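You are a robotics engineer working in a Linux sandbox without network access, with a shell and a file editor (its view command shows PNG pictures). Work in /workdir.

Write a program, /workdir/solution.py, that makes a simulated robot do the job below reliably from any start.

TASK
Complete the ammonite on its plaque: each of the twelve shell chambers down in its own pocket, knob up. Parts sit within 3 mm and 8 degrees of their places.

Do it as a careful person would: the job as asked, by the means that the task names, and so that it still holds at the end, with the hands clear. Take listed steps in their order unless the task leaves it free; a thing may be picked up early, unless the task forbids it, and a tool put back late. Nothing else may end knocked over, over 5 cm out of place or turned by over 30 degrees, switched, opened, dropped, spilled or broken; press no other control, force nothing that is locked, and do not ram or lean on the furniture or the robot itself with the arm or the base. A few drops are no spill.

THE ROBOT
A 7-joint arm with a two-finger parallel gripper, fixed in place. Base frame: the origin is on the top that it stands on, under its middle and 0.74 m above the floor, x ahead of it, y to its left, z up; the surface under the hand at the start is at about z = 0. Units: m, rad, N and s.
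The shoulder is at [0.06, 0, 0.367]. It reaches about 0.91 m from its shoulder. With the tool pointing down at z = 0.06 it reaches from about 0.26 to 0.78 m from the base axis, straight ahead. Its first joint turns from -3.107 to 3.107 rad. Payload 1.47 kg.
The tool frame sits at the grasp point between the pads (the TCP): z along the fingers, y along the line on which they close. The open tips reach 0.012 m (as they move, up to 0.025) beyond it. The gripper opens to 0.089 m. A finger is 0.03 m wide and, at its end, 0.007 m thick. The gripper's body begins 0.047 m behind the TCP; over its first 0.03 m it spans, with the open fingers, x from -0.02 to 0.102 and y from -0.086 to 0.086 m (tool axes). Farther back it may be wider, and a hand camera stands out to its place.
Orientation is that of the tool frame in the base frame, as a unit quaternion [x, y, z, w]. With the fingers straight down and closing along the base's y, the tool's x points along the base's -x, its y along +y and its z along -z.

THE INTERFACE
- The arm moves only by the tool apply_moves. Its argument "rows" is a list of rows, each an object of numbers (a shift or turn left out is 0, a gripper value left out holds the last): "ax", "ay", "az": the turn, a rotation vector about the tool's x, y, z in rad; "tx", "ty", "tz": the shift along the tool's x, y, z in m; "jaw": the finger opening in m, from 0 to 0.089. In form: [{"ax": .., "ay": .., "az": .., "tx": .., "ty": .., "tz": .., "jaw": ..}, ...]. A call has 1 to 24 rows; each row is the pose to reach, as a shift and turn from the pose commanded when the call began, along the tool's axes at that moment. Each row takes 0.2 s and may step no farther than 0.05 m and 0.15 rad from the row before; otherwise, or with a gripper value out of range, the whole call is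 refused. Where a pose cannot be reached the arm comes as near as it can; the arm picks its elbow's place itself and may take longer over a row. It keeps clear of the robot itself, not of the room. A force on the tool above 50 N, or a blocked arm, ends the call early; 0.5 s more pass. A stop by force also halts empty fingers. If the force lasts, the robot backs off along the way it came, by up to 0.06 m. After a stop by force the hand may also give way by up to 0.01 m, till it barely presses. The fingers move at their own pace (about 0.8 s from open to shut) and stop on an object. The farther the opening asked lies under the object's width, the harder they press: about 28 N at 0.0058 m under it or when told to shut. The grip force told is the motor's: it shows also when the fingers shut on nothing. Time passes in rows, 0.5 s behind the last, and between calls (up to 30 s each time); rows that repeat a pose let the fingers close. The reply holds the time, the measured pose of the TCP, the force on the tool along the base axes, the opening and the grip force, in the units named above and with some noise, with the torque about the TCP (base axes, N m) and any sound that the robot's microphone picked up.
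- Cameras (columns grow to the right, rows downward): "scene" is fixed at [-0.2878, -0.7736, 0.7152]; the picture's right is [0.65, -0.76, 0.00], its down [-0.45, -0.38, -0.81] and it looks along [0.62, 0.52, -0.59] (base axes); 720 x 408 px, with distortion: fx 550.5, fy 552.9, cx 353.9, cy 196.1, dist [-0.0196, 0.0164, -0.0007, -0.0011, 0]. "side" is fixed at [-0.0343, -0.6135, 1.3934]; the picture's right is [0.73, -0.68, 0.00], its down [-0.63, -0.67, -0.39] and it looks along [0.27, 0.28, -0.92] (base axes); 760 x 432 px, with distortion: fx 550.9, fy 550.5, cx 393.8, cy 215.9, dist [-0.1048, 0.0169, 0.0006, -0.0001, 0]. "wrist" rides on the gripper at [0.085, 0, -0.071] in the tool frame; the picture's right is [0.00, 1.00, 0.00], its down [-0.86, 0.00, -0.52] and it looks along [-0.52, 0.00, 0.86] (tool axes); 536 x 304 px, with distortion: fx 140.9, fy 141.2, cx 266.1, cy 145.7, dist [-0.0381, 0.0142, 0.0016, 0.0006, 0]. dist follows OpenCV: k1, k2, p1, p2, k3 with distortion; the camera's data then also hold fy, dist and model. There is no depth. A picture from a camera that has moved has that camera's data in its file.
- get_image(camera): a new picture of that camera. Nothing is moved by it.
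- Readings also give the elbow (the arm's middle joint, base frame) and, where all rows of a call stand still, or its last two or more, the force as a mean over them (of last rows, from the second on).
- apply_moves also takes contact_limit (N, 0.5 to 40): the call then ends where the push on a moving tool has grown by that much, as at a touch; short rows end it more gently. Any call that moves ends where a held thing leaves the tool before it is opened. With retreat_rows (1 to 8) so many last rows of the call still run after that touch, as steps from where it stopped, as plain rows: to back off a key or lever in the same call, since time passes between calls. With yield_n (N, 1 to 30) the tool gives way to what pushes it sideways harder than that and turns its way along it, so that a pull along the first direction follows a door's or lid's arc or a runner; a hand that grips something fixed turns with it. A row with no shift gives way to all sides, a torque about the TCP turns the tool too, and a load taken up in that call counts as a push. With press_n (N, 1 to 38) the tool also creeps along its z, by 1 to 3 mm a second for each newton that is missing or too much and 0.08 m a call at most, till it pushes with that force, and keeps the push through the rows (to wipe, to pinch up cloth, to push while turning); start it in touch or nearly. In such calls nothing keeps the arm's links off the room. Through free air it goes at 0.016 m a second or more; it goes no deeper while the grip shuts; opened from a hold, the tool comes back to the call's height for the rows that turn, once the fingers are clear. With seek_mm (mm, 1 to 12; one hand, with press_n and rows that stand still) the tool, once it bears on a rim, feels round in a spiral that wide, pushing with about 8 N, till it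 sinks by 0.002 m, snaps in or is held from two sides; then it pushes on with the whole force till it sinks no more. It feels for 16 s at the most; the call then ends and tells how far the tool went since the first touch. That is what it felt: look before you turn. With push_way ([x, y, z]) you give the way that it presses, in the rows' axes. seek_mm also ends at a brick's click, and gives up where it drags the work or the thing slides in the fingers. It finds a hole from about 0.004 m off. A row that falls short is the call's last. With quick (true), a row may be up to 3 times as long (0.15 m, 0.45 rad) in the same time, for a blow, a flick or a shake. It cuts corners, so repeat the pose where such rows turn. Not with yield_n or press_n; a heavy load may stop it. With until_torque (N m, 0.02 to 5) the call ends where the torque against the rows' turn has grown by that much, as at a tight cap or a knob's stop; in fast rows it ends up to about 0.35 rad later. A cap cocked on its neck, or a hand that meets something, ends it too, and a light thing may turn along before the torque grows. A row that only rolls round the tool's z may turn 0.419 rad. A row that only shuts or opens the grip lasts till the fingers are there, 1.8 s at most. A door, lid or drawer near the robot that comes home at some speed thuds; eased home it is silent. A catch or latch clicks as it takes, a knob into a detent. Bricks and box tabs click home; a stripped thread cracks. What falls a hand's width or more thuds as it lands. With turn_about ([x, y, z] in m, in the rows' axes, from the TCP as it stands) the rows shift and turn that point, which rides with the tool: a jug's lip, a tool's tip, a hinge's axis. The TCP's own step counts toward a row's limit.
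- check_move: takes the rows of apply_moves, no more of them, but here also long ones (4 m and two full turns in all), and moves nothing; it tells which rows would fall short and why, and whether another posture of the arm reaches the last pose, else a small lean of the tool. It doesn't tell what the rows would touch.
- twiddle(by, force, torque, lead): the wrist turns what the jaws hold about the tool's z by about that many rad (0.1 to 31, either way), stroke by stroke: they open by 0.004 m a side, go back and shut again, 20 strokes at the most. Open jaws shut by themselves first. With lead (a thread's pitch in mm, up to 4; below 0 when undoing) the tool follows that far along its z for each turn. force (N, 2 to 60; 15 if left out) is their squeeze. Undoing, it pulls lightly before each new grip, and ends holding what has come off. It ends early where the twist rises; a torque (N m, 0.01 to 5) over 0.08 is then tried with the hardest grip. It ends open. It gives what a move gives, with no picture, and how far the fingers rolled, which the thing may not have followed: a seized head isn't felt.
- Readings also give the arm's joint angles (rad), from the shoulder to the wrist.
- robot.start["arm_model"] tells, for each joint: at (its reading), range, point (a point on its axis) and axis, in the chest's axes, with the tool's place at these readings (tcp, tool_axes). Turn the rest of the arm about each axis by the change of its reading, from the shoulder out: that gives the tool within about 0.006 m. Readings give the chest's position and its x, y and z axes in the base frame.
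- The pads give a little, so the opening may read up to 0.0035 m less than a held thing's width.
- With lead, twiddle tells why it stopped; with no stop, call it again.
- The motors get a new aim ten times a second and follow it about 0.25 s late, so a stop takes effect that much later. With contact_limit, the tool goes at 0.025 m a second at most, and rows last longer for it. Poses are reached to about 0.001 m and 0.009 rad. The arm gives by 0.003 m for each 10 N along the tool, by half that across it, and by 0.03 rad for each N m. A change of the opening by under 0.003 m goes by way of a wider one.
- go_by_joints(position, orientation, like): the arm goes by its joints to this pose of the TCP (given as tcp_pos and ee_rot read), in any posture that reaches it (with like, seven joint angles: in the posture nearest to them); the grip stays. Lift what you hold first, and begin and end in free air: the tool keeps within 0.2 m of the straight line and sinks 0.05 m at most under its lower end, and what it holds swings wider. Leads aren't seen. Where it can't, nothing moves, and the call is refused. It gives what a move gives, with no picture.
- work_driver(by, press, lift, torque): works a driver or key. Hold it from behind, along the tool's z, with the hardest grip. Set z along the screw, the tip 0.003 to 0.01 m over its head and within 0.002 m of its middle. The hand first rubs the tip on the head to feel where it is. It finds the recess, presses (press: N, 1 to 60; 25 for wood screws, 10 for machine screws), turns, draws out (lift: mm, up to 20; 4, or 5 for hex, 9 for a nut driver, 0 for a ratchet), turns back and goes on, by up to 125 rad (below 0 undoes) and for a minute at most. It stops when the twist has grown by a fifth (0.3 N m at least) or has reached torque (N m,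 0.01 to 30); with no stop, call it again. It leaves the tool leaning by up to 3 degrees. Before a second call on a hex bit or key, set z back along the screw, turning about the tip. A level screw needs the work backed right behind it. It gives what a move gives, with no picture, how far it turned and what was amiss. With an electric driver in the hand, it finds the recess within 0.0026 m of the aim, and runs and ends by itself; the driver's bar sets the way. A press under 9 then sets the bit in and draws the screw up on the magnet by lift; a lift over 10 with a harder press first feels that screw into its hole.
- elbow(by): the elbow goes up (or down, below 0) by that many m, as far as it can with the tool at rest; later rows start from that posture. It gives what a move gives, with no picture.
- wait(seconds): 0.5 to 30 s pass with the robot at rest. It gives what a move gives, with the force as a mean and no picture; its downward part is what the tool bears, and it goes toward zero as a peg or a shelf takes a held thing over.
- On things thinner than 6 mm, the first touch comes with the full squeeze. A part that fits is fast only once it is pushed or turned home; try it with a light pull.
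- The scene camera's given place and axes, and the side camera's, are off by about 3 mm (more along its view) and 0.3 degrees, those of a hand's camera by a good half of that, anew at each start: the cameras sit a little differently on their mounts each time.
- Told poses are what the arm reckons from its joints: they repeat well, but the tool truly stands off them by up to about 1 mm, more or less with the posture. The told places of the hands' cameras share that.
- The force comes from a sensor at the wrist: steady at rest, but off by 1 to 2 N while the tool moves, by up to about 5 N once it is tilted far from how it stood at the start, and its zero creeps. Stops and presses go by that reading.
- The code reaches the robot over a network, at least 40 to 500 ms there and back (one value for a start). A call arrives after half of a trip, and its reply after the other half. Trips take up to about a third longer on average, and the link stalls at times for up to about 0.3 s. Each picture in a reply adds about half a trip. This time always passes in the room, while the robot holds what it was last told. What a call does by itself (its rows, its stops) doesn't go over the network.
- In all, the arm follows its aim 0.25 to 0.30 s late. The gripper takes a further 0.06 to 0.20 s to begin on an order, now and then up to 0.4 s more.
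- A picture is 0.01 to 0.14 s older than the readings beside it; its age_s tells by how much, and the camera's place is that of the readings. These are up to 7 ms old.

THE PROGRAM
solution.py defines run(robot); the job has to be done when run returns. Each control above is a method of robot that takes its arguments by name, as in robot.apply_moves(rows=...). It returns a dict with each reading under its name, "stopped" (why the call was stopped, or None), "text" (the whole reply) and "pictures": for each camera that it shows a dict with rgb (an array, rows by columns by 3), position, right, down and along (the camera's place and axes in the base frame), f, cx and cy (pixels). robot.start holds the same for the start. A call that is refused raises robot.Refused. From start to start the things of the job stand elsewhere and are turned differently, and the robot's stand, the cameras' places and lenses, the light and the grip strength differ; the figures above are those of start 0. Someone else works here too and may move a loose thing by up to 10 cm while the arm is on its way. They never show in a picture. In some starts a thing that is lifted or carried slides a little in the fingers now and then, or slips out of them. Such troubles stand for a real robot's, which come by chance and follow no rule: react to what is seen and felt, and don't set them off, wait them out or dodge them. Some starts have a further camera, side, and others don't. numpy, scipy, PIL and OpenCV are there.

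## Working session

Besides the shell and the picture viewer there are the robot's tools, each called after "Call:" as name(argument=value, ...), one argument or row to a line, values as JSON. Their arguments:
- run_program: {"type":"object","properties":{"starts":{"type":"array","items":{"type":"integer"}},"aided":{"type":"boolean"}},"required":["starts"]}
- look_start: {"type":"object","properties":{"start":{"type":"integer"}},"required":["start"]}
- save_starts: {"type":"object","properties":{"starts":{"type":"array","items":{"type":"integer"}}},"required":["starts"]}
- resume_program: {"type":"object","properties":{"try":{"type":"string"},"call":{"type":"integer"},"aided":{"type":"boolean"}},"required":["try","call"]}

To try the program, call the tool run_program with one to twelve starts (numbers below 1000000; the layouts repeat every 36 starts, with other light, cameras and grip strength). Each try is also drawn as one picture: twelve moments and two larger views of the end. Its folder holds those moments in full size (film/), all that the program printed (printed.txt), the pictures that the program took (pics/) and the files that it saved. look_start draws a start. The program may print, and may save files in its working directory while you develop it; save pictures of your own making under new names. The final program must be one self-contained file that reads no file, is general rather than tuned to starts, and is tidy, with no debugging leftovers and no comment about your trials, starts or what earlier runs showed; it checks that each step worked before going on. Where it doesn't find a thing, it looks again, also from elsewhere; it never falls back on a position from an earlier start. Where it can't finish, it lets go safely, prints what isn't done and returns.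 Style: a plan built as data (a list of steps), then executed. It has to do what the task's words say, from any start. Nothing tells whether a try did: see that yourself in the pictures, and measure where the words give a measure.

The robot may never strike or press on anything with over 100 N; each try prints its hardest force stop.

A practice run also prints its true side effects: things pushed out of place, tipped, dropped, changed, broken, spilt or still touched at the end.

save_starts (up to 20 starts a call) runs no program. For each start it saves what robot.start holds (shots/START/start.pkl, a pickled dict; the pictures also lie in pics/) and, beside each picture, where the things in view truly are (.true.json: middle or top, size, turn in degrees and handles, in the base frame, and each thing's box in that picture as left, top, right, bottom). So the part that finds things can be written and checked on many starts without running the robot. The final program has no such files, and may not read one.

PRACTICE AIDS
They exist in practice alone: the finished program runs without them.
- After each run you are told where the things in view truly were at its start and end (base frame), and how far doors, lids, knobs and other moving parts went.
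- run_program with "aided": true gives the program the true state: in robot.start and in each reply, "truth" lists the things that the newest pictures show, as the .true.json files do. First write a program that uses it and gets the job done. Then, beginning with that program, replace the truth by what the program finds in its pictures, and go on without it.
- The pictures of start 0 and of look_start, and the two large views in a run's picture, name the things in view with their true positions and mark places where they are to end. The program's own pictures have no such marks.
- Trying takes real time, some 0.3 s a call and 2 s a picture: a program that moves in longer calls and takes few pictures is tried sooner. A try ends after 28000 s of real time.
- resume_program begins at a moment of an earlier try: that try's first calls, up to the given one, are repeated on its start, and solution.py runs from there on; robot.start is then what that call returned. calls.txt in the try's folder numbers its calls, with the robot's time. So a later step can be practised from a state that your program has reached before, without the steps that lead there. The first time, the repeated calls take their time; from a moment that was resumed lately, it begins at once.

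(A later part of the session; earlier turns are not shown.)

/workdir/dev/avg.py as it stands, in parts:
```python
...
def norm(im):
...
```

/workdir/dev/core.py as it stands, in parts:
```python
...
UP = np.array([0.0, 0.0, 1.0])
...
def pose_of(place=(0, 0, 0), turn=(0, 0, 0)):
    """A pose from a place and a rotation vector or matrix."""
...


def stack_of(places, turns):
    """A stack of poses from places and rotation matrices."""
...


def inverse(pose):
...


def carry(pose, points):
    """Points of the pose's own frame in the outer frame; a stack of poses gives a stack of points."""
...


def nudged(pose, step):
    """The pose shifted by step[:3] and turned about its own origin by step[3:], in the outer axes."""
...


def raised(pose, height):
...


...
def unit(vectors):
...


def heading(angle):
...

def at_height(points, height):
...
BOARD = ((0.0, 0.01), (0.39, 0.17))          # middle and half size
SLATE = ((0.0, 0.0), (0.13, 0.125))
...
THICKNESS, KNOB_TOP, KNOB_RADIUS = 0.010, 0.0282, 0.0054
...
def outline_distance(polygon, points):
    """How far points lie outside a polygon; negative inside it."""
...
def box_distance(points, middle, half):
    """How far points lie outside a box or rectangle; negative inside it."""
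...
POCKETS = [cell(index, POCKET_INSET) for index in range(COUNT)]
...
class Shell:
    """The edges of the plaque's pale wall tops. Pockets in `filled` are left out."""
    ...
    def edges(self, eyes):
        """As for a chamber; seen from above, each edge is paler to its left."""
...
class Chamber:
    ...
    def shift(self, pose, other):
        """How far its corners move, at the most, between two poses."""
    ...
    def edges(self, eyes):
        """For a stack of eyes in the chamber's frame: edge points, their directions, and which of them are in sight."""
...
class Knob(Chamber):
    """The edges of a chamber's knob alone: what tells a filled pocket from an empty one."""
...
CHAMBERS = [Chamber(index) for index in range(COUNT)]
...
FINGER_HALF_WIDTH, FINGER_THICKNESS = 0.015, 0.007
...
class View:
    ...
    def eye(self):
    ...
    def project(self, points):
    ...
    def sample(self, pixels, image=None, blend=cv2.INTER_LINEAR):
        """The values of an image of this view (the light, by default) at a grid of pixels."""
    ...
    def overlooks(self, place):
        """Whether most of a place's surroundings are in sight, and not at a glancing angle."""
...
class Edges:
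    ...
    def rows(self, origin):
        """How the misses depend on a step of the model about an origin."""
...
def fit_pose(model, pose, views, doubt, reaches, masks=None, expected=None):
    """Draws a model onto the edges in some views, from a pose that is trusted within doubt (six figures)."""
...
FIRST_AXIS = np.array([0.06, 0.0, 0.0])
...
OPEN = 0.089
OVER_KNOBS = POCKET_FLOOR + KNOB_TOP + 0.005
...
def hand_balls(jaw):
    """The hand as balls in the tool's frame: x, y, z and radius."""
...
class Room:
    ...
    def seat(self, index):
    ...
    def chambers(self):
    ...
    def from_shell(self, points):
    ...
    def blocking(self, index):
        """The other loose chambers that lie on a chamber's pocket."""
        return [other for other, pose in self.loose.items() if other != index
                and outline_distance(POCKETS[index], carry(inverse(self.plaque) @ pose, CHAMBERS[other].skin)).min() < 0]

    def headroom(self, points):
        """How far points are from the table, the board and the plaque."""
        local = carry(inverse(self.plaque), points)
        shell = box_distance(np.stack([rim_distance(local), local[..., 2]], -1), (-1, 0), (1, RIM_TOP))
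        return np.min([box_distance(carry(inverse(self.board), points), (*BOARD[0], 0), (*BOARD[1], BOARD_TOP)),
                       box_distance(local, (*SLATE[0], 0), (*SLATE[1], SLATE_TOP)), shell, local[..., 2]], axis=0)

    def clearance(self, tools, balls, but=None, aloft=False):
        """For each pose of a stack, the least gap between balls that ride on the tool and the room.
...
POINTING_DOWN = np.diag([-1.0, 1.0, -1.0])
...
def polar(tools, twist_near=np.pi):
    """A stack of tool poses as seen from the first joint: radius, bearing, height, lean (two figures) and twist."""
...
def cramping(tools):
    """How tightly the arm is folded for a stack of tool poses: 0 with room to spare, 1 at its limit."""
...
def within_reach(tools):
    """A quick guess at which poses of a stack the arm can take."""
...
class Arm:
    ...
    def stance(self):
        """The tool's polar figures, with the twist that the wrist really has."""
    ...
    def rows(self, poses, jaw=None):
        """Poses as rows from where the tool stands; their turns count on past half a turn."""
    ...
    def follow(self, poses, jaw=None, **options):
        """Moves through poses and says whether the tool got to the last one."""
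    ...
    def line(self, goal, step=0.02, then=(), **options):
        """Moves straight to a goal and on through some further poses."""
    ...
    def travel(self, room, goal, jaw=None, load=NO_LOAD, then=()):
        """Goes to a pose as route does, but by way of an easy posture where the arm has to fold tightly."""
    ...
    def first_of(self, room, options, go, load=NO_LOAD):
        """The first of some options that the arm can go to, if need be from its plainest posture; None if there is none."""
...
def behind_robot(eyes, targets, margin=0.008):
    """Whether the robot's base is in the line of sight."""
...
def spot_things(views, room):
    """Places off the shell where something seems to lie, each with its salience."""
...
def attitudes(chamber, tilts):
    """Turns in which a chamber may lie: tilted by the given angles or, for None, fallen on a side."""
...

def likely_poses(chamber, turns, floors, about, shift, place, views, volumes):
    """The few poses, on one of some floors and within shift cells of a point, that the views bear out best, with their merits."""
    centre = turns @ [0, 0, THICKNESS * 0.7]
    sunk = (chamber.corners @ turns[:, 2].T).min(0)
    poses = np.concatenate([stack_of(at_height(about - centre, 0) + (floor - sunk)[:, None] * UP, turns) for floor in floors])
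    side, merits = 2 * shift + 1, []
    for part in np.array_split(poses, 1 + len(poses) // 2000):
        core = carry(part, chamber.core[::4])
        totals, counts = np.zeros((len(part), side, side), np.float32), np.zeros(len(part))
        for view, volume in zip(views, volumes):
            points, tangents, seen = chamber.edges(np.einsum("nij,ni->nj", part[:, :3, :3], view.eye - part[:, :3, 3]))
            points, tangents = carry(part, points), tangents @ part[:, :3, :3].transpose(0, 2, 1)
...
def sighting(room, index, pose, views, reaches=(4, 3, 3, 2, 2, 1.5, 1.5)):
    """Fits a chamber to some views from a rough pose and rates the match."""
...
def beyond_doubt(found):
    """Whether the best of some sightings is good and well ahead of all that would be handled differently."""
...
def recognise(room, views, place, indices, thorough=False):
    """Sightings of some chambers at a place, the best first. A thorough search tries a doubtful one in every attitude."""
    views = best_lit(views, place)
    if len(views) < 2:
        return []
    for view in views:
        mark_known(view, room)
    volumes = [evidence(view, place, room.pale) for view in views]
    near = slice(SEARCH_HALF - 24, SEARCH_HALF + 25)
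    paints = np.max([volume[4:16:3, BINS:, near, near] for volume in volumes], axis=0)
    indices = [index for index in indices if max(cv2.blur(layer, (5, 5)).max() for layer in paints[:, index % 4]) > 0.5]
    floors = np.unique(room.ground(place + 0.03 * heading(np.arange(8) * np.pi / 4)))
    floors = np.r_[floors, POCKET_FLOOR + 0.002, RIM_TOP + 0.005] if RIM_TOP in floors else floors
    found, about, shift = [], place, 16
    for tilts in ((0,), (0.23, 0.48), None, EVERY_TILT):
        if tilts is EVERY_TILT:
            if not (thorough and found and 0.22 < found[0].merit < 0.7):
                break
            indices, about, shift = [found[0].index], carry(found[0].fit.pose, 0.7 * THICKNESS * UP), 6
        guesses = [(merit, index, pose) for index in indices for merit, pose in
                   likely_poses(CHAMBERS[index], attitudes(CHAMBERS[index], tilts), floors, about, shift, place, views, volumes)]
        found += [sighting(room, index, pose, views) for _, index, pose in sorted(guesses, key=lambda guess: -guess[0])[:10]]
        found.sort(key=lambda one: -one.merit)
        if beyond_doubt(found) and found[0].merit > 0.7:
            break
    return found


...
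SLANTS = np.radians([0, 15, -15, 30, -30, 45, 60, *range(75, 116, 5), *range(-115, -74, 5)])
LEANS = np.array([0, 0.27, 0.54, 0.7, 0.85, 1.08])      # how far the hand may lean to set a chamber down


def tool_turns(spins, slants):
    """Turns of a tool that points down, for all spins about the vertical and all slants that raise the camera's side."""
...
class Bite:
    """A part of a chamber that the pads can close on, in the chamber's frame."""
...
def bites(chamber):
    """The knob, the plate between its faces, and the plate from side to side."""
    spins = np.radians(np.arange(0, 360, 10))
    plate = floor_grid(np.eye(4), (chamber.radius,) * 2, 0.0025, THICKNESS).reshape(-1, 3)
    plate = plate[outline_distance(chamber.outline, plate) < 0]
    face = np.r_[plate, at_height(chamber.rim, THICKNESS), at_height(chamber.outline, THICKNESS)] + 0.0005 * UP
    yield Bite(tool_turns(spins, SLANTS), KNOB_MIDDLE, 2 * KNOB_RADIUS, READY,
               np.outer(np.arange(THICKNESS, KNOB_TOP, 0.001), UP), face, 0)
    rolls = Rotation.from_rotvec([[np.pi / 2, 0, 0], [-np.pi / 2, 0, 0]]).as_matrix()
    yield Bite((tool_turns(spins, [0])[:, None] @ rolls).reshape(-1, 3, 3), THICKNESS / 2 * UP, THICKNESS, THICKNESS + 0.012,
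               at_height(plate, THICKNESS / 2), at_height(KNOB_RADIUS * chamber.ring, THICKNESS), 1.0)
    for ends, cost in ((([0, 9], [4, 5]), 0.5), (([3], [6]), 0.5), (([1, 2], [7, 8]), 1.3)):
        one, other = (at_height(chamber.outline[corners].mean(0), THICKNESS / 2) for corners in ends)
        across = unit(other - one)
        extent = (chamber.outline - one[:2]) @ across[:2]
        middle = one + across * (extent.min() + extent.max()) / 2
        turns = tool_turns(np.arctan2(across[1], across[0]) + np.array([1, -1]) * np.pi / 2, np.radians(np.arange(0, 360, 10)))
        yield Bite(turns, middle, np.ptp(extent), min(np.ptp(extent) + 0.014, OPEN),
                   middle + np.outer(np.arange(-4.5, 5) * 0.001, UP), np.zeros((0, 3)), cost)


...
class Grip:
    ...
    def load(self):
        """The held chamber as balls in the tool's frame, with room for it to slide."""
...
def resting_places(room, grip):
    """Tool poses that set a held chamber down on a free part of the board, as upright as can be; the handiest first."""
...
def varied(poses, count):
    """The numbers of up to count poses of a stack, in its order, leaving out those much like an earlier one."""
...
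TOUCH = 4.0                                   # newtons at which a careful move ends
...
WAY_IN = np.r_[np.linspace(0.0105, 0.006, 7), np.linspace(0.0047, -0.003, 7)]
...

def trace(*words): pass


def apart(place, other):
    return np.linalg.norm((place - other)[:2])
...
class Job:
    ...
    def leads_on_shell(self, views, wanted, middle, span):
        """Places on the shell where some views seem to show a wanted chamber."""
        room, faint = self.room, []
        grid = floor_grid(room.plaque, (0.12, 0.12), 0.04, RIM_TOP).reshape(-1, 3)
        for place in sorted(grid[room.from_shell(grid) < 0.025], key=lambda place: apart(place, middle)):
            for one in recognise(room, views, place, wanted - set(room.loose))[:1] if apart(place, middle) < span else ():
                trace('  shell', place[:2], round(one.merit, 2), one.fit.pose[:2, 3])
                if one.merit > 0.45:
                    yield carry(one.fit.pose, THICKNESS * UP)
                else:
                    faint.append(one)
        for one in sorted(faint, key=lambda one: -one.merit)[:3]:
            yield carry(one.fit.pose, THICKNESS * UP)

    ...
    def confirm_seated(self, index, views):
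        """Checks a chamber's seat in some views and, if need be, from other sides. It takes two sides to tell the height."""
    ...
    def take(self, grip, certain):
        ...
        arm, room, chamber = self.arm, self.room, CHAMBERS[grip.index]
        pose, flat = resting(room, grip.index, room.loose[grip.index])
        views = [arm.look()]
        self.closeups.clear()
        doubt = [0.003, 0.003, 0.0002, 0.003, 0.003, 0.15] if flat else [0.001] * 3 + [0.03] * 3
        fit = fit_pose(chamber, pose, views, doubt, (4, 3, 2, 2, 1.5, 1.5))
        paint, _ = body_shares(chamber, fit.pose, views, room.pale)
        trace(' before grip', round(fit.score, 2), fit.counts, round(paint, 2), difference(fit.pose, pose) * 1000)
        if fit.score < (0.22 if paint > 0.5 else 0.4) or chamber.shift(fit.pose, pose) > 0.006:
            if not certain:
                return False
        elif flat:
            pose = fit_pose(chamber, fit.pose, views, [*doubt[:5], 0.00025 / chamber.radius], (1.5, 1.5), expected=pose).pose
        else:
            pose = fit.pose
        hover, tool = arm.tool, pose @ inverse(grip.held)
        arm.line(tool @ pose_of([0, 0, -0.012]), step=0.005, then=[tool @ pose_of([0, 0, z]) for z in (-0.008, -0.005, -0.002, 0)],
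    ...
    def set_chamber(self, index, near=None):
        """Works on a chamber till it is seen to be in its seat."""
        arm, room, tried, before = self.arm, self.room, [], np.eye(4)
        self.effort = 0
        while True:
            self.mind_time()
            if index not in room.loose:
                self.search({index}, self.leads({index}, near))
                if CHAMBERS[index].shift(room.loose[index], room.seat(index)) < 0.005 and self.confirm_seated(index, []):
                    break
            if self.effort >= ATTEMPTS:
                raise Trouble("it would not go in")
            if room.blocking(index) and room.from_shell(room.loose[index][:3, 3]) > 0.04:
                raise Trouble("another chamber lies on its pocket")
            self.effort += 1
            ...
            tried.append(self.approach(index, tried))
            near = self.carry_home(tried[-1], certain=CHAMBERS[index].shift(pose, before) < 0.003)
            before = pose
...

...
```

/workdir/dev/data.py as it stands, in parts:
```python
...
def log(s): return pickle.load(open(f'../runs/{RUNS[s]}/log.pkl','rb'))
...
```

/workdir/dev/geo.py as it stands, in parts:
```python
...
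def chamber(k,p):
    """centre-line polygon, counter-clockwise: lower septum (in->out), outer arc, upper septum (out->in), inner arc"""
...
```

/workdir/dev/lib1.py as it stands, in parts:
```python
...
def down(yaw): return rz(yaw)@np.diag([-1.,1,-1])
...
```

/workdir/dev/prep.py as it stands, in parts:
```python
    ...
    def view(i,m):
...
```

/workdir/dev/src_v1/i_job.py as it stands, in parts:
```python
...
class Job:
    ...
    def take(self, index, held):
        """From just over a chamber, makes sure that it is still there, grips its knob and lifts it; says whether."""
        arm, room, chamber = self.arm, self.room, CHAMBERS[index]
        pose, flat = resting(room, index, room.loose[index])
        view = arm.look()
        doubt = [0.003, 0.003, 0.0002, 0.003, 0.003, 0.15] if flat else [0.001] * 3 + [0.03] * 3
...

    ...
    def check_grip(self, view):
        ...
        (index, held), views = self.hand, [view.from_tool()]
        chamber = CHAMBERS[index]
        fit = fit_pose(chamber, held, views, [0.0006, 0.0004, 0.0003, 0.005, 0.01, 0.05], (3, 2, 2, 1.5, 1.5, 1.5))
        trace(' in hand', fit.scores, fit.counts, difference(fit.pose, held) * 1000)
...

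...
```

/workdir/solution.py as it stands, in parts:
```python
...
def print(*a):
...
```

```bash
cd /workdir; cat > dev/mk.sh <<'EOF'
#!/bin/bash
# builds dev/core.py from src; with an argument, appends that file and writes solution.py; "final" strips the traces
cd /workdir; cat src/*.py > dev/core.py
if [ "$1" = final ]; then
  python - <<'PY'
import re
s = open('/workdir/dev/core.py').read().replace('def trace(*words): pass\n\n\n', '')
s = re.sub(r'(?m)^ *trace\(.*\n', '', s)
assert 'trace' not in s
open('/workdir/solution.py', 'w').write(s)
PY
elif [ -n "$1" ]; then cat dev/core.py "$@" > solution.py; fi
EOF
dev/mk.sh final; wc solution.py; awk 'length>120' solution.py | wc -l; awk 'length>130' solution.py | wc -l; python -c "import pyflakes" 2>&1; python -c "import black" 2>&1; awk 'length>120{print NR": "$0}' solution.py
```

```text
 1710 10922 91100 solution.py
69
15
Traceback (most recent call last):
  File "<string>", line 1, in <module>
    import pyflakes
ModuleNotFoundError: No module named 'pyflakes'
Traceback (most recent call last):
  File "<string>", line 1, in <module>
    import black
ModuleNotFoundError: No module named 'black'
234:         body = [(top, along, (facing > 0) | (height > THICKNESS)), (at_height(top, 0), along, (facing > 0.15) | (height < 0))]
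466:     facing = (unit(at_height(np.concatenate([edges.slopes for edges in found]), 0)) @ heading(np.arange(6) * np.pi / 6).T) ** 4
492:             corners = [np.round((outline @ turn.T / cell_size + half) * 4 + 1.5).astype(np.int32) for outline in outlines]
543:     finger = [(inner, tip), (inner + FINGER_THICKNESS, tip), (inner, tip - 0.012), (inner + FINGER_THICKNESS, tip - 0.01),
545:     balls = [(x, side * y, z, 0) for x in np.linspace(-1, 1, 5) * FINGER_HALF_WIDTH for y, z in finger for side in (1, -1)]
578:         return max([OVER_KNOBS] + [carry(pose, CHAMBERS[index].corners)[:, 2].max() + 0.004 for index, pose in self.loose.items()])
582:         local, on_board = carry(inverse(self.plaque), points), box_distance(carry(inverse(self.board), points), *BOARD) < 0
592:                 and outline_distance(POCKETS[index], carry(inverse(self.plaque) @ pose, CHAMBERS[other].skin)).min() < 0]
641:     return stack_of(FIRST_AXIS + radius[:, None] * heading(bearing) + height[:, None] * UP, turn.as_matrix() @ POINTING_DOWN)
736:             return "every row is in reach" in self.robot.check_move(rows=self.rows([*poses[::-every][::-1], *then]))["text"]
755:         return self.follow([nudged(self.tool, change * (row + 1) / count) for row in range(count)] + list(then), **options)
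811:         """Goes to polar figures by a clear route, if there is one from which some further poses are in reach; says whether."""
818:         end = np.array([np.clip(radius, 0.33, 0.55), bearing, max(height, 0.14), 0, 0, np.clip(twist, 0.4, 2 * np.pi - 0.4)])
836:         """The first of some options that the arm can go to, if need be from its plainest posture; None if there is none."""
851:         options = itertools.product((0, 0.3, 0.6, 0.85, -0.35), np.radians(np.arange(25, 340, 15)), {beside, -beside}, (1, 1.2, 1.45))
857:         good = within_reach(tools) & (room.clearance(tools, np.r_[hand_balls(OPEN), hand_balls(self.jaw)], aloft=True) > 0.003)
862:         cost = 4 * np.abs(lean) + 2 * cramping(tools) + 5 * (scale - 1) + 0.3 * np.abs(polar(tools)[:, 5] - self.stance()[5])
863:         chosen = self.first_of(room, tools[good][np.argsort(cost[good])][:36:3], lambda tool: self.travel(room, tool, OPEN))
926: # Orange, cream, brown and yellow, each from glaring to rich, as log(red / green) and log(green / blue) against the pale.
927: PAINTS = np.array([[(1.2, 0.3), (1.4, 2.0)], [(-0.05, -0.3), (0.08, 0.3)], [(0.5, 0.05), (1.0, 0.75)], [(0.42, 1.1), (0.5, 2.4)]])
937:         likeness.append(np.exp(-0.5 * np.sum((hue - start - share[..., None] * (end - start)) ** 2, axis=-1) / 0.17 ** 2))
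944:     models = [(Shell(room.seated, 0.002), room.plaque)] + [(CHAMBERS[index], pose) for index, pose in room.chambers.items()]
965:     """How much of a chamber's paint shows round about it, as it would if it were only a fold in cloth of that colour."""
1004:     """The few poses, on one of some floors and within shift cells of a point, that the views bear out best, with their merits."""
1007:     poses = np.concatenate([stack_of(at_height(about - centre, 0) + (floor - sunk)[:, None] * UP, turns) for floor in floors])
1024:                 totals[number] += windows[levels[number, mask], kinds[number, mask], *cells[number, mask].T[::-1]].sum(0)
1045:     return 0.0 if room.from_shell(pose[:3, 3]) < CHAMBERS[index].radius else room.headroom(carry(pose, CHAMBERS[index].skin)).min()
1053:     borrowed = any(np.linalg.norm(carry(fit.pose - other, KNOB_MIDDLE)) < 1.5 * KNOB_RADIUS for other in room.chambers.values())
1083:     """Up to three views that show a place, leaving out those in which it lies in the arm's shadow if two others remain."""
1085:     rated = sorted(((np.median(view.sample(view.project(patch))), view) for view in views if view.overlooks(place)), key=lambda pair: -pair[0])
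1090:     """Sightings of some chambers at a place, the best first. A thorough search tries a doubtful one in every attitude."""
1109:                    likely_poses(CHAMBERS[index], attitudes(CHAMBERS[index], tilts), floors, about, shift, place, views, volumes)]
1110:         found += [sighting(room, index, pose, views) for _, index, pose in sorted(guesses, key=lambda guess: -guess[0])[:10]]
1125:     """Turns of a tool that points down, for all spins about the vertical and all slants that raise the camera's side."""
1151:     yield Bite((tool_turns(spins, [0])[:, None] @ rolls).reshape(-1, 3, 3), THICKNESS / 2 * UP, THICKNESS, THICKNESS + 0.012,
1158:         turns = tool_turns(np.arctan2(across[1], across[0]) + np.array([1, -1]) * np.pi / 2, np.radians(np.arange(0, 360, 10)))
1186:     return 150 * np.maximum(0.006 - gaps, 0) + np.maximum(np.abs(polar(tools)[:, 5] - np.pi) - 2.2, 0) + 0.5 * cramping(tools) ** 2
1190:     """The ways to close on a part of a loose chamber: a stack of its poses in the tool's frame, and the cost of each."""
1201:     tools = pose @ stack_of(bite.middle - np.einsum("nij,nj->ni", turns, np.c_[offsets, 0 * depths, tip - depths]), turns)
1232:     """For each way to hold a chamber and each lean towards upright: the tool's turn, and what setting it down so costs."""
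1236:     turns = POINTING_DOWN @ Rotation.from_rotvec((axes * leans[..., None]).reshape(-1, 3)).as_matrix().reshape(-1, len(LEANS), 3, 3)
1247:     spots = carry(room.board, at_height(list(itertools.product((-0.32, -0.26, -0.2, 0.2, 0.26, 0.32), np.linspace(-0.09, 0.11, 5))), 0))
1248:     room_about = np.min([np.minimum(box_distance(carry(inverse(room.plaque), spots), *SLATE) - chamber.radius + 0.02, 0.05)] + [
1253:     options = itertools.product(np.flatnonzero((room_about > 0.008) & (radius > 0.26)), range(0, 360, 15), np.flatnonzero(costs < np.inf))
1261:     costs = (2 * costs[lean] + awkwardness(tools, gaps) + 30 * (0.05 - room_about[spot]) + 3 * np.abs(radius[spot] - 0.42)
1289:         ranked += [(costs[number], Grip(index, bite, helds[number], direct[number] < np.inf)) for number in order[varied(helds[order], 25)]]
1302: STATIONS = ((-0.11, 0.13), (-0.33, 0.13), (-0.33, -0.14), (-0.11, -0.17), (0.11, -0.17), (0.33, -0.15), (0.33, 0.13), (0.11, 0.13))
1379:                 if beyond_doubt(found) or (len(views) > 1 + on_shell and all(one.merit < 0.2 + 0.05 * len(views) for one in found)):
1401:         return all(apart(place, pose[:3, 3]) > CHAMBERS[index].radius + 0.003 for index, pose in self.room.loose.items())
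1404:         """Places off the shell and within a span of a middle where something shows: the plain ones, and a few faint ones."""
1406:                  for salience, place in spot_things(views, self.room) if apart(place, middle) < span and self.unclaimed(place)]
1424:             for one in recognise(room, views, place, wanted - set(room.loose))[:1] if apart(place, middle) < span else ():
1464:         """Whether a chamber's knob, sought from some heights over its seat, shows where it does when the chamber is down."""
1466:         fit = max((fit_pose(Knob(index), raised(seat, height), views, [0.001] * 6, (3, 2, 1.5, 1.5)) for height in heights),
1471:         """Checks a chamber's seat in some views and, if need be, from other sides. It takes two sides to tell the height."""
1477:             parallax = max([np.linalg.norm(unit(one.eye - target) - unit(other.eye - target)) for one in good for other in good] + [0])
1491:             return (grip.direct or len(resting_places(room, grip))) and arm.travel(room, hover, grip.bite.opening, then=[tool])
1499:         """From just over a chamber, makes sure that it is still there, unless that is certain, and lifts it; says whether."""
1511:             pose = fit_pose(chamber, fit.pose, views, [*doubt[:5], 0.00025 / chamber.radius], (1.5, 1.5), expected=pose).pose
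1515:         arm.line(tool @ pose_of([0, 0, -0.012]), step=0.005, then=[tool @ pose_of([0, 0, z]) for z in (-0.008, -0.005, -0.002, 0)],
1540:             if not arm.travel(room, raised(tool, room.top + 0.008 - carry(tool, grip.load[:, :3])[:, 2].min()), load=grip.load, then=[tool]):
1543:             arm.line(raised(tool, 0.013), step=0.005, then=[raised(tool, z) for z in np.linspace(0.012, lowest, 13)], contact_limit=TOUCH)
1550:         if arm.first_of(room, [*places[varied(places, 30)], room.loose[grip.index] @ inverse(grip.held)], go, grip.load) is None:
1556:         """Measures anew how the chamber sits in the fingers, and notes that if it has slid or the old figures are doubted."""
1559:         guesses = [raised(held, z) @ pose_of(turn=spin * UP) for z in (0.0015, 0.0045, 0.0075) for spin in (-0.08, 0, 0.08)]
1569:             cv2.fillConvexPoly(mask, cv2.convexHull(view.project(carry(pose, CHAMBERS[index].corners)).astype(np.int32)), 0)
1591:                 arm.line(raised(aim, WAY_IN[0] + 0.001), step=0.005, then=[raised(aim, z) for z in WAY_IN], contact_limit=TOUCH)
1629:                 if CHAMBERS[index].shift(room.loose[index], room.seat(index)) < 0.005 and self.confirm_seated(index, []):
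1710:     print(f"Not done: chambers {missing} are not in their pockets." if missing else "All twelve chambers are in their pockets.")
```

```bash
cd /workdir; cp dev/core.py /tmp/core_before.py; cat > /tmp/ed.py <<'EOF'
import glob
files = {p: open(p).read() for p in sorted(glob.glob('src/*.py'))}
def sub(old, new):
    hits = [p for p, s in files.items() if old in s]
    assert len(hits) == 1 and files[hits[0]].count(old) == 1, (old[:70], hits)
    files[hits[0]] = files[hits[0]].replace(old, new)
sub("(facing > 0) | (height > THICKNESS)), (at_height(top, 0)", "(facing > 0) | (height > THICKNESS)),\n                (at_height(top, 0)")
sub("    facing = (unit(at_height(np.concatenate([edges.slopes for edges in found]), 0)) @ heading(np.arange(6) * np.pi / 6).T) ** 4\n",
    "    across = unit(at_height(np.concatenate([edges.slopes for edges in found]), 0))\n    facing = (across @ heading(np.arange(6) * np.pi / 6).T) ** 4\n")
sub("            corners = [np.round((outline @ turn.T / cell_size + half) * 4 + 1.5).astype(np.int32) for outline in outlines]\n            cv2.fillPoly(pattern, corners, shade)\n",
    "            corners = [(outline @ turn.T / cell_size + half) * 4 + 1.5 for outline in outlines]\n            cv2.fillPoly(pattern, [np.round(points).astype(np.int32) for points in corners], shade)\n")
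sub("(inner, tip - 0.012), (inner + FINGER_THICKNESS, tip - 0.01),\n              (inner + 0.012, tip - 0.016)", "(inner, tip - 0.012),\n              (inner + FINGER_THICKNESS, tip - 0.01), (inner + 0.012, tip - 0.016)")
sub("* FINGER_HALF_WIDTH for y, z in finger for side in (1, -1)]", "* FINGER_HALF_WIDTH\n             for y, z in finger for side in (1, -1)]")
sub("        return max([OVER_KNOBS] + [carry(pose, CHAMBERS[index].corners)[:, 2].max() + 0.004 for index, pose in self.loose.items()])",
    "        tops = [carry(pose, CHAMBERS[index].corners)[:, 2].max() + 0.004 for index, pose in self.loose.items()]\n        return max([OVER_KNOBS] + tops)")
sub("        local, on_board = carry(inverse(self.plaque), points), box_distance(carry(inverse(self.board), points), *BOARD) < 0",
    "        local = carry(inverse(self.plaque), points)\n        on_board = box_distance(carry(inverse(self.board), points), *BOARD) < 0")
sub("""        return [other for other, pose in self.loose.items() if other != index
                and outline_distance(POCKETS[index], carry(inverse(self.plaque) @ pose, CHAMBERS[other].skin)).min() < 0]""",
    """        skins = {other: carry(inverse(self.plaque) @ pose, CHAMBERS[other].skin) for other, pose in self.loose.items()}
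        return [other for other in skins if other != index and outline_distance(POCKETS[index], skins[other]).min() < 0]""")
sub("    return stack_of(FIRST_AXIS + radius[:, None] * heading(bearing) + height[:, None] * UP, turn.as_matrix() @ POINTING_DOWN)",
    "    places = FIRST_AXIS + radius[:, None] * heading(bearing) + height[:, None] * UP\n    return stack_of(places, turn.as_matrix() @ POINTING_DOWN)")
sub("""        try:
            return "every row is in reach" in self.robot.check_move(rows=self.rows([*poses[::-every][::-1], *then]))["text"]""",
    """        rows = self.rows([*poses[::-every][::-1], *then])
        try:
            return "every row is in reach" in self.robot.check_move(rows=rows)["text"]""")
sub("        return self.follow([nudged(self.tool, change * (row + 1) / count) for row in range(count)] + list(then), **options)",
    "        poses = [nudged(self.tool, change * (row + 1) / count) for row in range(count)]\n        return self.follow([*poses, *then], **options)")
sub("Goes to polar figures by a clear route, if there is one from which some further poses are in reach; says whether.",
    "Goes to polar figures by a clear route that leaves some further poses in reach; says whether it did.")
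sub("        end = np.array([np.clip(radius, 0.33, 0.55), bearing, max(height, 0.14), 0, 0, np.clip(twist, 0.4, 2 * np.pi - 0.4)])",
    "        twist = np.clip(twist, 0.4, 2 * np.pi - 0.4)\n        end = np.array([np.clip(radius, 0.33, 0.55), bearing, max(height, 0.14), 0, 0, twist])")
sub("The first of some options that the arm can go to, if need be from its plainest posture; None if there is none.",
    "The first of some options that the arm can go to, if need be from its plainest posture; else None.")
sub("        options = itertools.product((0, 0.3, 0.6, 0.85, -0.35), np.radians(np.arange(25, 340, 15)), {beside, -beside}, (1, 1.2, 1.45))",
    "        options = itertools.product((0, 0.3, 0.6, 0.85, -0.35), np.radians(np.arange(25, 340, 15)),\n                                    {beside, -beside}, (1, 1.2, 1.45))")
sub("        good = within_reach(tools) & (room.clearance(tools, np.r_[hand_balls(OPEN), hand_balls(self.jaw)], aloft=True) > 0.003)\n        good &= ~behind_robot(target - sight, target)",
    "        good = within_reach(tools) & ~behind_robot(target - sight, target)\n        good &= room.clearance(tools, np.r_[hand_balls(OPEN), hand_balls(self.jaw)], aloft=True) > 0.003")
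sub("""        cost = 4 * np.abs(lean) + 2 * cramping(tools) + 5 * (scale - 1) + 0.3 * np.abs(polar(tools)[:, 5] - self.stance()[5])
        chosen = self.first_of(room, tools[good][np.argsort(cost[good])][:36:3], lambda tool: self.travel(room, tool, OPEN))
""", """        swing = np.abs(polar(tools)[:, 5] - self.stance()[5])
        cost = 4 * np.abs(lean) + 2 * cramping(tools) + 5 * (scale - 1) + 0.3 * swing
        handiest = tools[good][np.argsort(cost[good])][:36:3]
        chosen = self.first_of(room, handiest, lambda tool: self.travel(room, tool, OPEN))
""")
sub("# Orange, cream, brown and yellow, each from glaring to rich, as log(red / green) and log(green / blue) against the pale.",
    "# Orange, cream, brown and yellow, from glaring to rich, as log(red / green) and log(green / blue) against the pale.")
sub("(0.08, 0.3)], [(0.5, 0.05)", "(0.08, 0.3)],\n                   [(0.5, 0.05)")
sub("        likeness.append(np.exp(-0.5 * np.sum((hue - start - share[..., None] * (end - start)) ** 2, axis=-1) / 0.17 ** 2))",
    "        miss = hue - start - share[..., None] * (end - start)\n        likeness.append(np.exp(-0.5 * np.sum(miss ** 2, axis=-1) / 0.17 ** 2))")
sub("    models = [(Shell(room.seated, 0.002), room.plaque)] + [(CHAMBERS", "    models = [(Shell(room.seated, 0.002), room.plaque)]\n    models += [(CHAMBERS")
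sub("How much of a chamber's paint shows round about it, as it would if it were only a fold in cloth of that colour.",
    "How much of a chamber's paint shows round about it, as it does round a fold in cloth of that colour.")
sub("The few poses, on one of some floors and within shift cells of a point, that the views bear out best, with their merits.",
    "The few poses on some floors, within shift cells of a point, that the views bear out best, with their merits.")
sub("    poses = np.concatenate([stack_of(at_height(about - centre, 0) + (floor - sunk)[:, None] * UP, turns) for floor in floors])",
    "    places = at_height(about - centre, 0)\n    poses = np.concatenate([stack_of(places + (floor - sunk)[:, None] * UP, turns) for floor in floors])")
sub("                totals[number] += windows[levels[number, mask], kinds[number, mask], *cells[number, mask].T[::-1]].sum(0)",
    "                columns, rows = cells[number, mask].T\n                totals[number] += windows[levels[number, mask], kinds[number, mask], rows, columns].sum(0)")
sub("    return 0.0 if room.from_shell(pose[:3, 3]) < CHAMBERS[index].radius else room.headroom(carry(pose, CHAMBERS[index].skin)).min()",
    "    chamber = CHAMBERS[index]\n    return 0.0 if room.from_shell(pose[:3, 3]) < chamber.radius else room.headroom(carry(pose, chamber.skin)).min()")
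sub("< 1.5 * KNOB_RADIUS for other in room.chambers.values())", "< 1.5 * KNOB_RADIUS\n                   for other in room.chambers.values())")
sub("Up to three views that show a place, leaving out those in which it lies in the arm's shadow if two others remain.",
    "The two views that show a place brightest, and a third unless it has the place in the arm's shadow.")
sub("    rated = sorted(((np.median(view.sample(view.project(patch))), view) for view in views if view.overlooks(place)), key=lambda pair: -pair[0])",
    "    rated = [(np.median(view.sample(view.project(patch))), view) for view in views if view.overlooks(place)]\n    rated.sort(key=lambda pair: -pair[0])")
sub("Sightings of some chambers at a place, the best first. A thorough search tries a doubtful one in every attitude.",
    "Sightings of some chambers at a place, the best first. If thorough, a doubtful one is tried at every tilt.")
sub("""        guesses = [(merit, index, pose) for index in indices for merit, pose in
                   likely_poses(CHAMBERS[index], attitudes(CHAMBERS[index], tilts), floors, about, shift, place, views, volumes)]
        found += [sighting(room, index, pose, views) for _, index, pose in sorted(guesses, key=lambda guess: -guess[0])[:10]]
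""", """        guesses = [(merit, index, pose) for index in indices
                   for merit, pose in likely_poses(CHAMBERS[index], tilts, floors, about, shift, place, views, volumes)]
        guesses.sort(key=lambda guess: -guess[0])
        found += [sighting(room, index, pose, views) for _, index, pose in guesses[:10]]
""")
sub("def likely_poses(chamber, turns, floors", "def likely_poses(chamber, tilts, floors")
sub("    centre = turns @ [0, 0, THICKNESS * 0.7]\n", "    turns = attitudes(chamber, tilts)\n    centre = turns @ [0, 0, THICKNESS * 0.7]\n")
sub("Turns of a tool that points down, for all spins about the vertical and all slants that raise the camera's side.",
    "Turns of a tool that points down, for some spins about the vertical and slants that raise the camera's side.")
sub("    yield Bite((tool_turns(spins, [0])[:, None] @ rolls).reshape(-1, 3, 3), THICKNESS / 2 * UP,", "    turns = (tool_turns(spins, [0])[:, None] @ rolls).reshape(-1, 3, 3)\n    yield Bite(turns, THICKNESS / 2 * UP,")
sub("        turns = tool_turns(np.arctan2(across[1], across[0]) + np.array([1, -1]) * np.pi / 2, np.radians(np.arange(0, 360, 10)))",
    "        turns = tool_turns(np.arctan2(across[1], across[0]) + np.array([1, -1]) * np.pi / 2, circle)")
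sub("    spins = np.radians(np.arange(0, 360, 10))\n    plate", "    circle = np.radians(np.arange(0, 360, 10))\n    plate")
sub("tool_turns(spins, SLANTS)", "tool_turns(circle, SLANTS)")
sub("tool_turns(spins, [0])", "tool_turns(circle, [0])")
sub("    return 150 * np.maximum(0.006 - gaps, 0) + np.maximum(np.abs(polar(tools)[:, 5] - np.pi) - 2.2, 0) + 0.5 * cramping(tools) ** 2",
    "    wound_up = np.maximum(np.abs(polar(tools)[:, 5] - np.pi) - 2.2, 0)\n    return 150 * np.maximum(0.006 - gaps, 0) + wound_up + 0.5 * cramping(tools) ** 2")
sub("The ways to close on a part of a loose chamber: a stack of its poses in the tool's frame, and the cost of each.",
    "The ways to close on a part of a loose chamber: a stack of its poses in the tool's frame, and their costs.")
sub("""    tools = pose @ stack_of(bite.middle - np.einsum("nij,nj->ni", turns, np.c_[offsets, 0 * depths, tip - depths]), turns)""",
    """    places = bite.middle - np.einsum("nij,nj->ni", turns, np.c_[offsets, 0 * depths, tip - depths])\n    tools = pose @ stack_of(places, turns)""")
sub("For each way to hold a chamber and each lean towards upright: the tool's turn, and what setting it down so costs.",
    "For each way to hold a chamber and each lean towards upright: the tool's turn, and the cost of letting go so.")
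sub("    turns = POINTING_DOWN @ Rotation.from_rotvec((axes * leans[..., None]).reshape(-1, 3)).as_matrix().reshape(-1, len(LEANS), 3, 3)",
    "    turns = POINTING_DOWN @ Rotation.from_rotvec((axes * leans[..., None]).reshape(-1, 3)).as_matrix()\n    turns = turns.reshape(-1, len(LEANS), 3, 3)")
sub("""    spots = carry(room.board, at_height(list(itertools.product((-0.32, -0.26, -0.2, 0.2, 0.26, 0.32), np.linspace(-0.09, 0.11, 5))), 0))
    room_about = np.min([np.minimum(box_distance(carry(inverse(room.plaque), spots), *SLATE) - chamber.radius + 0.02, 0.05)] + [
""", """    spots = carry(room.board, at_height(RESTING_SPOTS, 0))
    from_slate = box_distance(carry(inverse(room.plaque), spots), *SLATE)
    room_about = np.min([np.minimum(from_slate - chamber.radius + 0.02, 0.05)] + [
""")
sub("# how far the hand may lean to set a chamber down\n", "# how far the hand may lean to set a chamber down\nRESTING_SPOTS = list(itertools.product((-0.32, -0.26, -0.2, 0.2, 0.26, 0.32), np.linspace(-0.09, 0.11, 5)))\n")
sub("    options = itertools.product(np.flatnonzero((room_about > 0.008) & (radius > 0.26)), range(0, 360, 15), np.flatnonzero(costs < np.inf))",
    "    free = np.flatnonzero((room_about > 0.008) & (radius > 0.26))\n    options = itertools.product(free, range(0, 360, 15), np.flatnonzero(costs < np.inf))")
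sub("(0.05 - room_about[spot]) + 3 * np.abs(radius[spot] - 0.42)\n             + np.abs(", "(0.05 - room_about[spot])\n             + 3 * np.abs(radius[spot] - 0.42) + np.abs(")
sub("direct[number] < np.inf)) for number in order[varied(helds[order], 25)]]", "direct[number] < np.inf))\n                   for number in order[varied(helds[order], 25)]]")
sub("STATIONS = ((-0.11, 0.13), (-0.33, 0.13), (-0.33, -0.14), (-0.11, -0.17), (0.11, -0.17)", "# Where the table is looked over, in the board's frame.\nSTATIONS = ((-0.11, 0.13), (-0.33, 0.13), (-0.33, -0.14), (-0.11, -0.17),\n            (0.11, -0.17)")
sub("                if beyond_doubt(found) or (len(views) > 1 + on_shell and all(one.merit < 0.2 + 0.05 * len(views) for one in found)):",
    "                faint = all(one.merit < 0.2 + 0.05 * len(views) for one in found)\n                if beyond_doubt(found) or (faint and len(views) > 1 + on_shell):")
sub("> CHAMBERS[index].radius + 0.003 for index, pose in self.room.loose.items())", "> CHAMBERS[index].radius + 0.003\n                   for index, pose in self.room.loose.items())")
sub("Places off the shell and within a span of a middle where something shows: the plain ones, and a few faint ones.",
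    "Places off the shell, within a span of a middle, where something shows: plain ones, and a few faint ones.")
sub("for salience, place in spot_things(views, self.room) if apart(place, middle) < span and", "for salience, place in spot_things(views, self.room)\n                 if apart(place, middle) < span and")
sub("""        for place in sorted(grid[room.from_shell(grid) < 0.025], key=lambda place: apart(place, middle)):
            for one in recognise(room, views, place, wanted - set(room.loose))[:1] if apart(place, middle) < span else ():
""", """        places = [place for place in grid[room.from_shell(grid) < 0.025] if apart(place, middle) < span]
        for place in sorted(places, key=lambda place: apart(place, middle)):
            for one in recognise(room, views, place, wanted - set(room.loose))[:1]:
""")
sub("Whether a chamber's knob, sought from some heights over its seat, shows where it does when the chamber is down.",
    "Whether a chamber's knob, sought from some heights over its seat, shows where it does once it is down.")
sub("""        fit = max((fit_pose(Knob(index), raised(seat, height), views, [0.001] * 6, (3, 2, 1.5, 1.5)) for height in heights),
                  key=lambda fit: fit.score)
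""", """        fits = [fit_pose(Knob(index), raised(seat, height), views, [0.001] * 6, (3, 2, 1.5, 1.5)) for height in heights]
        fit = max(fits, key=lambda fit: fit.score)
""")
sub("Checks a chamber's seat in some views and, if need be, from other sides. It takes two sides to tell the height.",
    "Checks a chamber's seat in some views and, if need be, from other sides; it takes two to tell its height.")
sub("            parallax = max([np.linalg.norm(unit(one.eye - target) - unit(other.eye - target)) for one in good for other in good] + [0])",
    "            rays = [unit(view.eye - target) for view in good]\n            parallax = max([np.linalg.norm(one - other) for one in rays for other in rays] + [0])")
sub("            return (grip.direct or len(resting_places(room, grip))) and arm.travel(room, hover, grip.bite.opening, then=[tool])",
    "            has_a_goal = grip.direct or len(resting_places(room, grip))\n            return has_a_goal and arm.travel(room, hover, grip.bite.opening, then=[tool])")
sub("From just over a chamber, makes sure that it is still there, unless that is certain, and lifts it; says whether.",
    "From just over a chamber, sees that it is still there (unless certain) and lifts it; says whether it did.")
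sub("            pose = fit_pose(chamber, fit.pose, views, [*doubt[:5], 0.00025 / chamber.radius], (1.5, 1.5), expected=pose).pose",
    "            doubt[5] = 0.00025 / chamber.radius\n            pose = fit_pose(chamber, fit.pose, views, doubt, (1.5, 1.5), expected=pose).pose")
sub("""        arm.line(tool @ pose_of([0, 0, -0.012]), step=0.005, then=[tool @ pose_of([0, 0, z]) for z in (-0.008, -0.005, -0.002, 0)],
                 contact_limit=TOUCH)
""", """        way = [tool @ pose_of([0, 0, -gap]) for gap in (0.012, 0.008, 0.005, 0.002, 0)]
        arm.line(way[0], step=0.005, then=way[1:], contact_limit=TOUCH)
""")
sub("            if not arm.travel(room, raised(tool, room.top + 0.008 - carry(tool, grip.load[:, :3])[:, 2].min()), load=grip.load, then=[tool]):",
    "            hover = raised(tool, room.top + 0.008 - carry(tool, grip.load[:, :3])[:, 2].min())\n            if not arm.travel(room, hover, load=grip.load, then=[tool]):")
sub("            arm.line(raised(tool, 0.013), step=0.005, then=[raised(tool, z) for z in np.linspace(0.012, lowest, 13)], contact_limit=TOUCH)",
    "            way = [raised(tool, z) for z in np.linspace(0.012, lowest, 13)]\n            arm.line(raised(tool, 0.013), step=0.005, then=way, contact_limit=TOUCH)")
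sub("        if arm.first_of(room, [*places[varied(places, 30)], room.loose[grip.index] @ inverse(grip.held)], go, grip.load) is None:",
    "        options = [*places[varied(places, 30)], room.loose[grip.index] @ inverse(grip.held)]\n        if arm.first_of(room, options, go, grip.load) is None:")
sub("Measures anew how the chamber sits in the fingers, and notes that if it has slid or the old figures are doubted.",
    "Measures anew how the chamber sits in the fingers; notes that if it has slid or the old pose is doubted.")
sub("@ pose_of(turn=spin * UP) for z in (0.0015", "@ pose_of(turn=spin * UP)\n                   for z in (0.0015")
sub("            cv2.fillConvexPoly(mask, cv2.convexHull(view.project(carry(pose, CHAMBERS[index].corners)).astype(np.int32)), 0)",
    "            corners = view.project(carry(pose, CHAMBERS[index].corners))\n            cv2.fillConvexPoly(mask, cv2.convexHull(corners.astype(np.int32)), 0)")
sub("                arm.line(raised(aim, WAY_IN[0] + 0.001), step=0.005, then=[raised(aim, z) for z in WAY_IN], contact_limit=TOUCH)",
    "                way = [raised(aim, z) for z in WAY_IN]\n                arm.line(raised(way[0], 0.001), step=0.005, then=way, contact_limit=TOUCH)")
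sub("                if CHAMBERS[index].shift(room.loose[index], room.seat(index)) < 0.005 and self.confirm_seated(index, []):",
    "                if chamber.shift(room.loose[index], room.seat(index)) < 0.005 and self.confirm_seated(index, []):")
sub("        arm, room, tried, before = self.arm, self.room, [], np.eye(4)\n        self.effort = 0\n",
    "        arm, room, chamber = self.arm, self.room, CHAMBERS[index]\n        self.effort, tried, before = 0, [], np.eye(4)\n")
sub("certain=CHAMBERS[index].shift(pose, before)", "certain=chamber.shift(pose, before)")
sub("""    print(f"Not done: chambers {missing} are not in their pockets." if missing else "All twelve chambers are in their pockets.")""",
    """    if missing:
        print(f"Not done: chambers {missing} are not in their pockets.")
    else:
        print("All twelve chambers are in their pockets.")""")
sub("        if fit.score < (0.22 if paint > 0.5 else 0.4) or", "        if fit.score < (0.22 if paint > 0.5 else 0.4) or") 
for p, s in files.items(): open(p, 'w').write(s)
EOF
python /tmp/ed.py && dev/mk.sh final && awk 'length>120{print NR": "$0}' solution.py; timeout 60 python dev/lint.py solution.py; python --version; cd dev; cat t_plan.py | head -30; OMP_NUM_THREADS=1 timeout 200 python t_ins.py 013_start42:2:360-376
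```

```text
undefined {}
unused ['run']
long []
Python 3.13.15
import sys,glob
from data import *
def report(tag,room,k):
    t=time.time(); G=best_grips(room,k,np.pi,[]); t1=time.time()-t; P=room.loose[k]
    out=f'{tag} k{k} tilt {np.degrees(tilt_of(P)):.0f} r {np.linalg.norm(P[:2,3]-FIRST_AXIS[:2]):.2f} z{P[2,3]*1000:.0f} n={[sum(g.bite.cost==c for g in G) for c in (0,1,.5,1.3)]} {t1:.1f}s'
    for g in G[:10]:
        R=resting_places(room,g) if not g.direct else None
        if R is None or len(R):
            T=P@inverse(g.held)
            out+=f' | bite {g.bite.cost} lean {np.degrees(np.arccos(-T[2,2])):.0f} '+('direct' if g.direct else f'-> tilt {np.degrees(tilt_of(R[0]@g.held)):.0f} lean {np.degrees(np.arccos(-R[0][2,2])):.0f} ({len(R)})'); break
    else: out+=' NONE'; pickle.dump((k,dict(room.__dict__)),open(f'/tmp/none_{sys.argv[1]}_{tag}.pkl','wb'))
    print(out,flush=True)
def load(f):
    k,d=pickle.load(open(f,'rb')); room=Room(d['plaque']); room.__dict__.update(d); return room,k
if sys.argv[1]=='real':
    for f in sorted(glob.glob('sets/pose_*')): report(f[10:-4],*load(f))
else:
    rng=np.random.default_rng(int(sys.argv[1]))
    for n in range(150):
        room,_=load(rng.choice(glob.glob('sets/pose_*'))); k=rng.integers(12); room.seated=set(range(k)); room.loose={j:p for j,p in room.loose.items() if j>k}
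        c=CHAMBERS[k]; A=attitudes(c,None); R=A[rng.integers(len(A))]
        while True:
            p=carry(room.board,[rng.uniform(-.38,.38),rng.uniform(-.25,.2),0])
            if 0.24<np.linalg.norm(p-FIRST_AXIS)<0.7 and box_distance(p,*PLATE)>0.09 and all(np.linalg.norm((p-q[:3,3])[:2])>c.radius+(CHAMBERS[j].radius if j in room.loose else 0.012) for j,q in room.chambers.items()): break
        P=pose_of(p+0.1*UP,R); pts=carry(P,c.skin); P[2,3]-=(pts[:,2]-room.ground(pts)).min(); room.loose[k]=P
        report(n,room,k)
013_start42 2 [362, 365, 368, 373, 376] [362, 368, 376] tilt 94 6s ['0.49(0.49 0.45 0.90 0.00)@4/95', '0.42(0.42 0.39 0.89 0.00)@3/93']
```

```bash
cd /workdir; dev/mk.sh dev/rec.py; rm -rf runs/00[4-9]_* runs/010_* 2>/dev/null; ls runs | wc -l
```

```text
29
```

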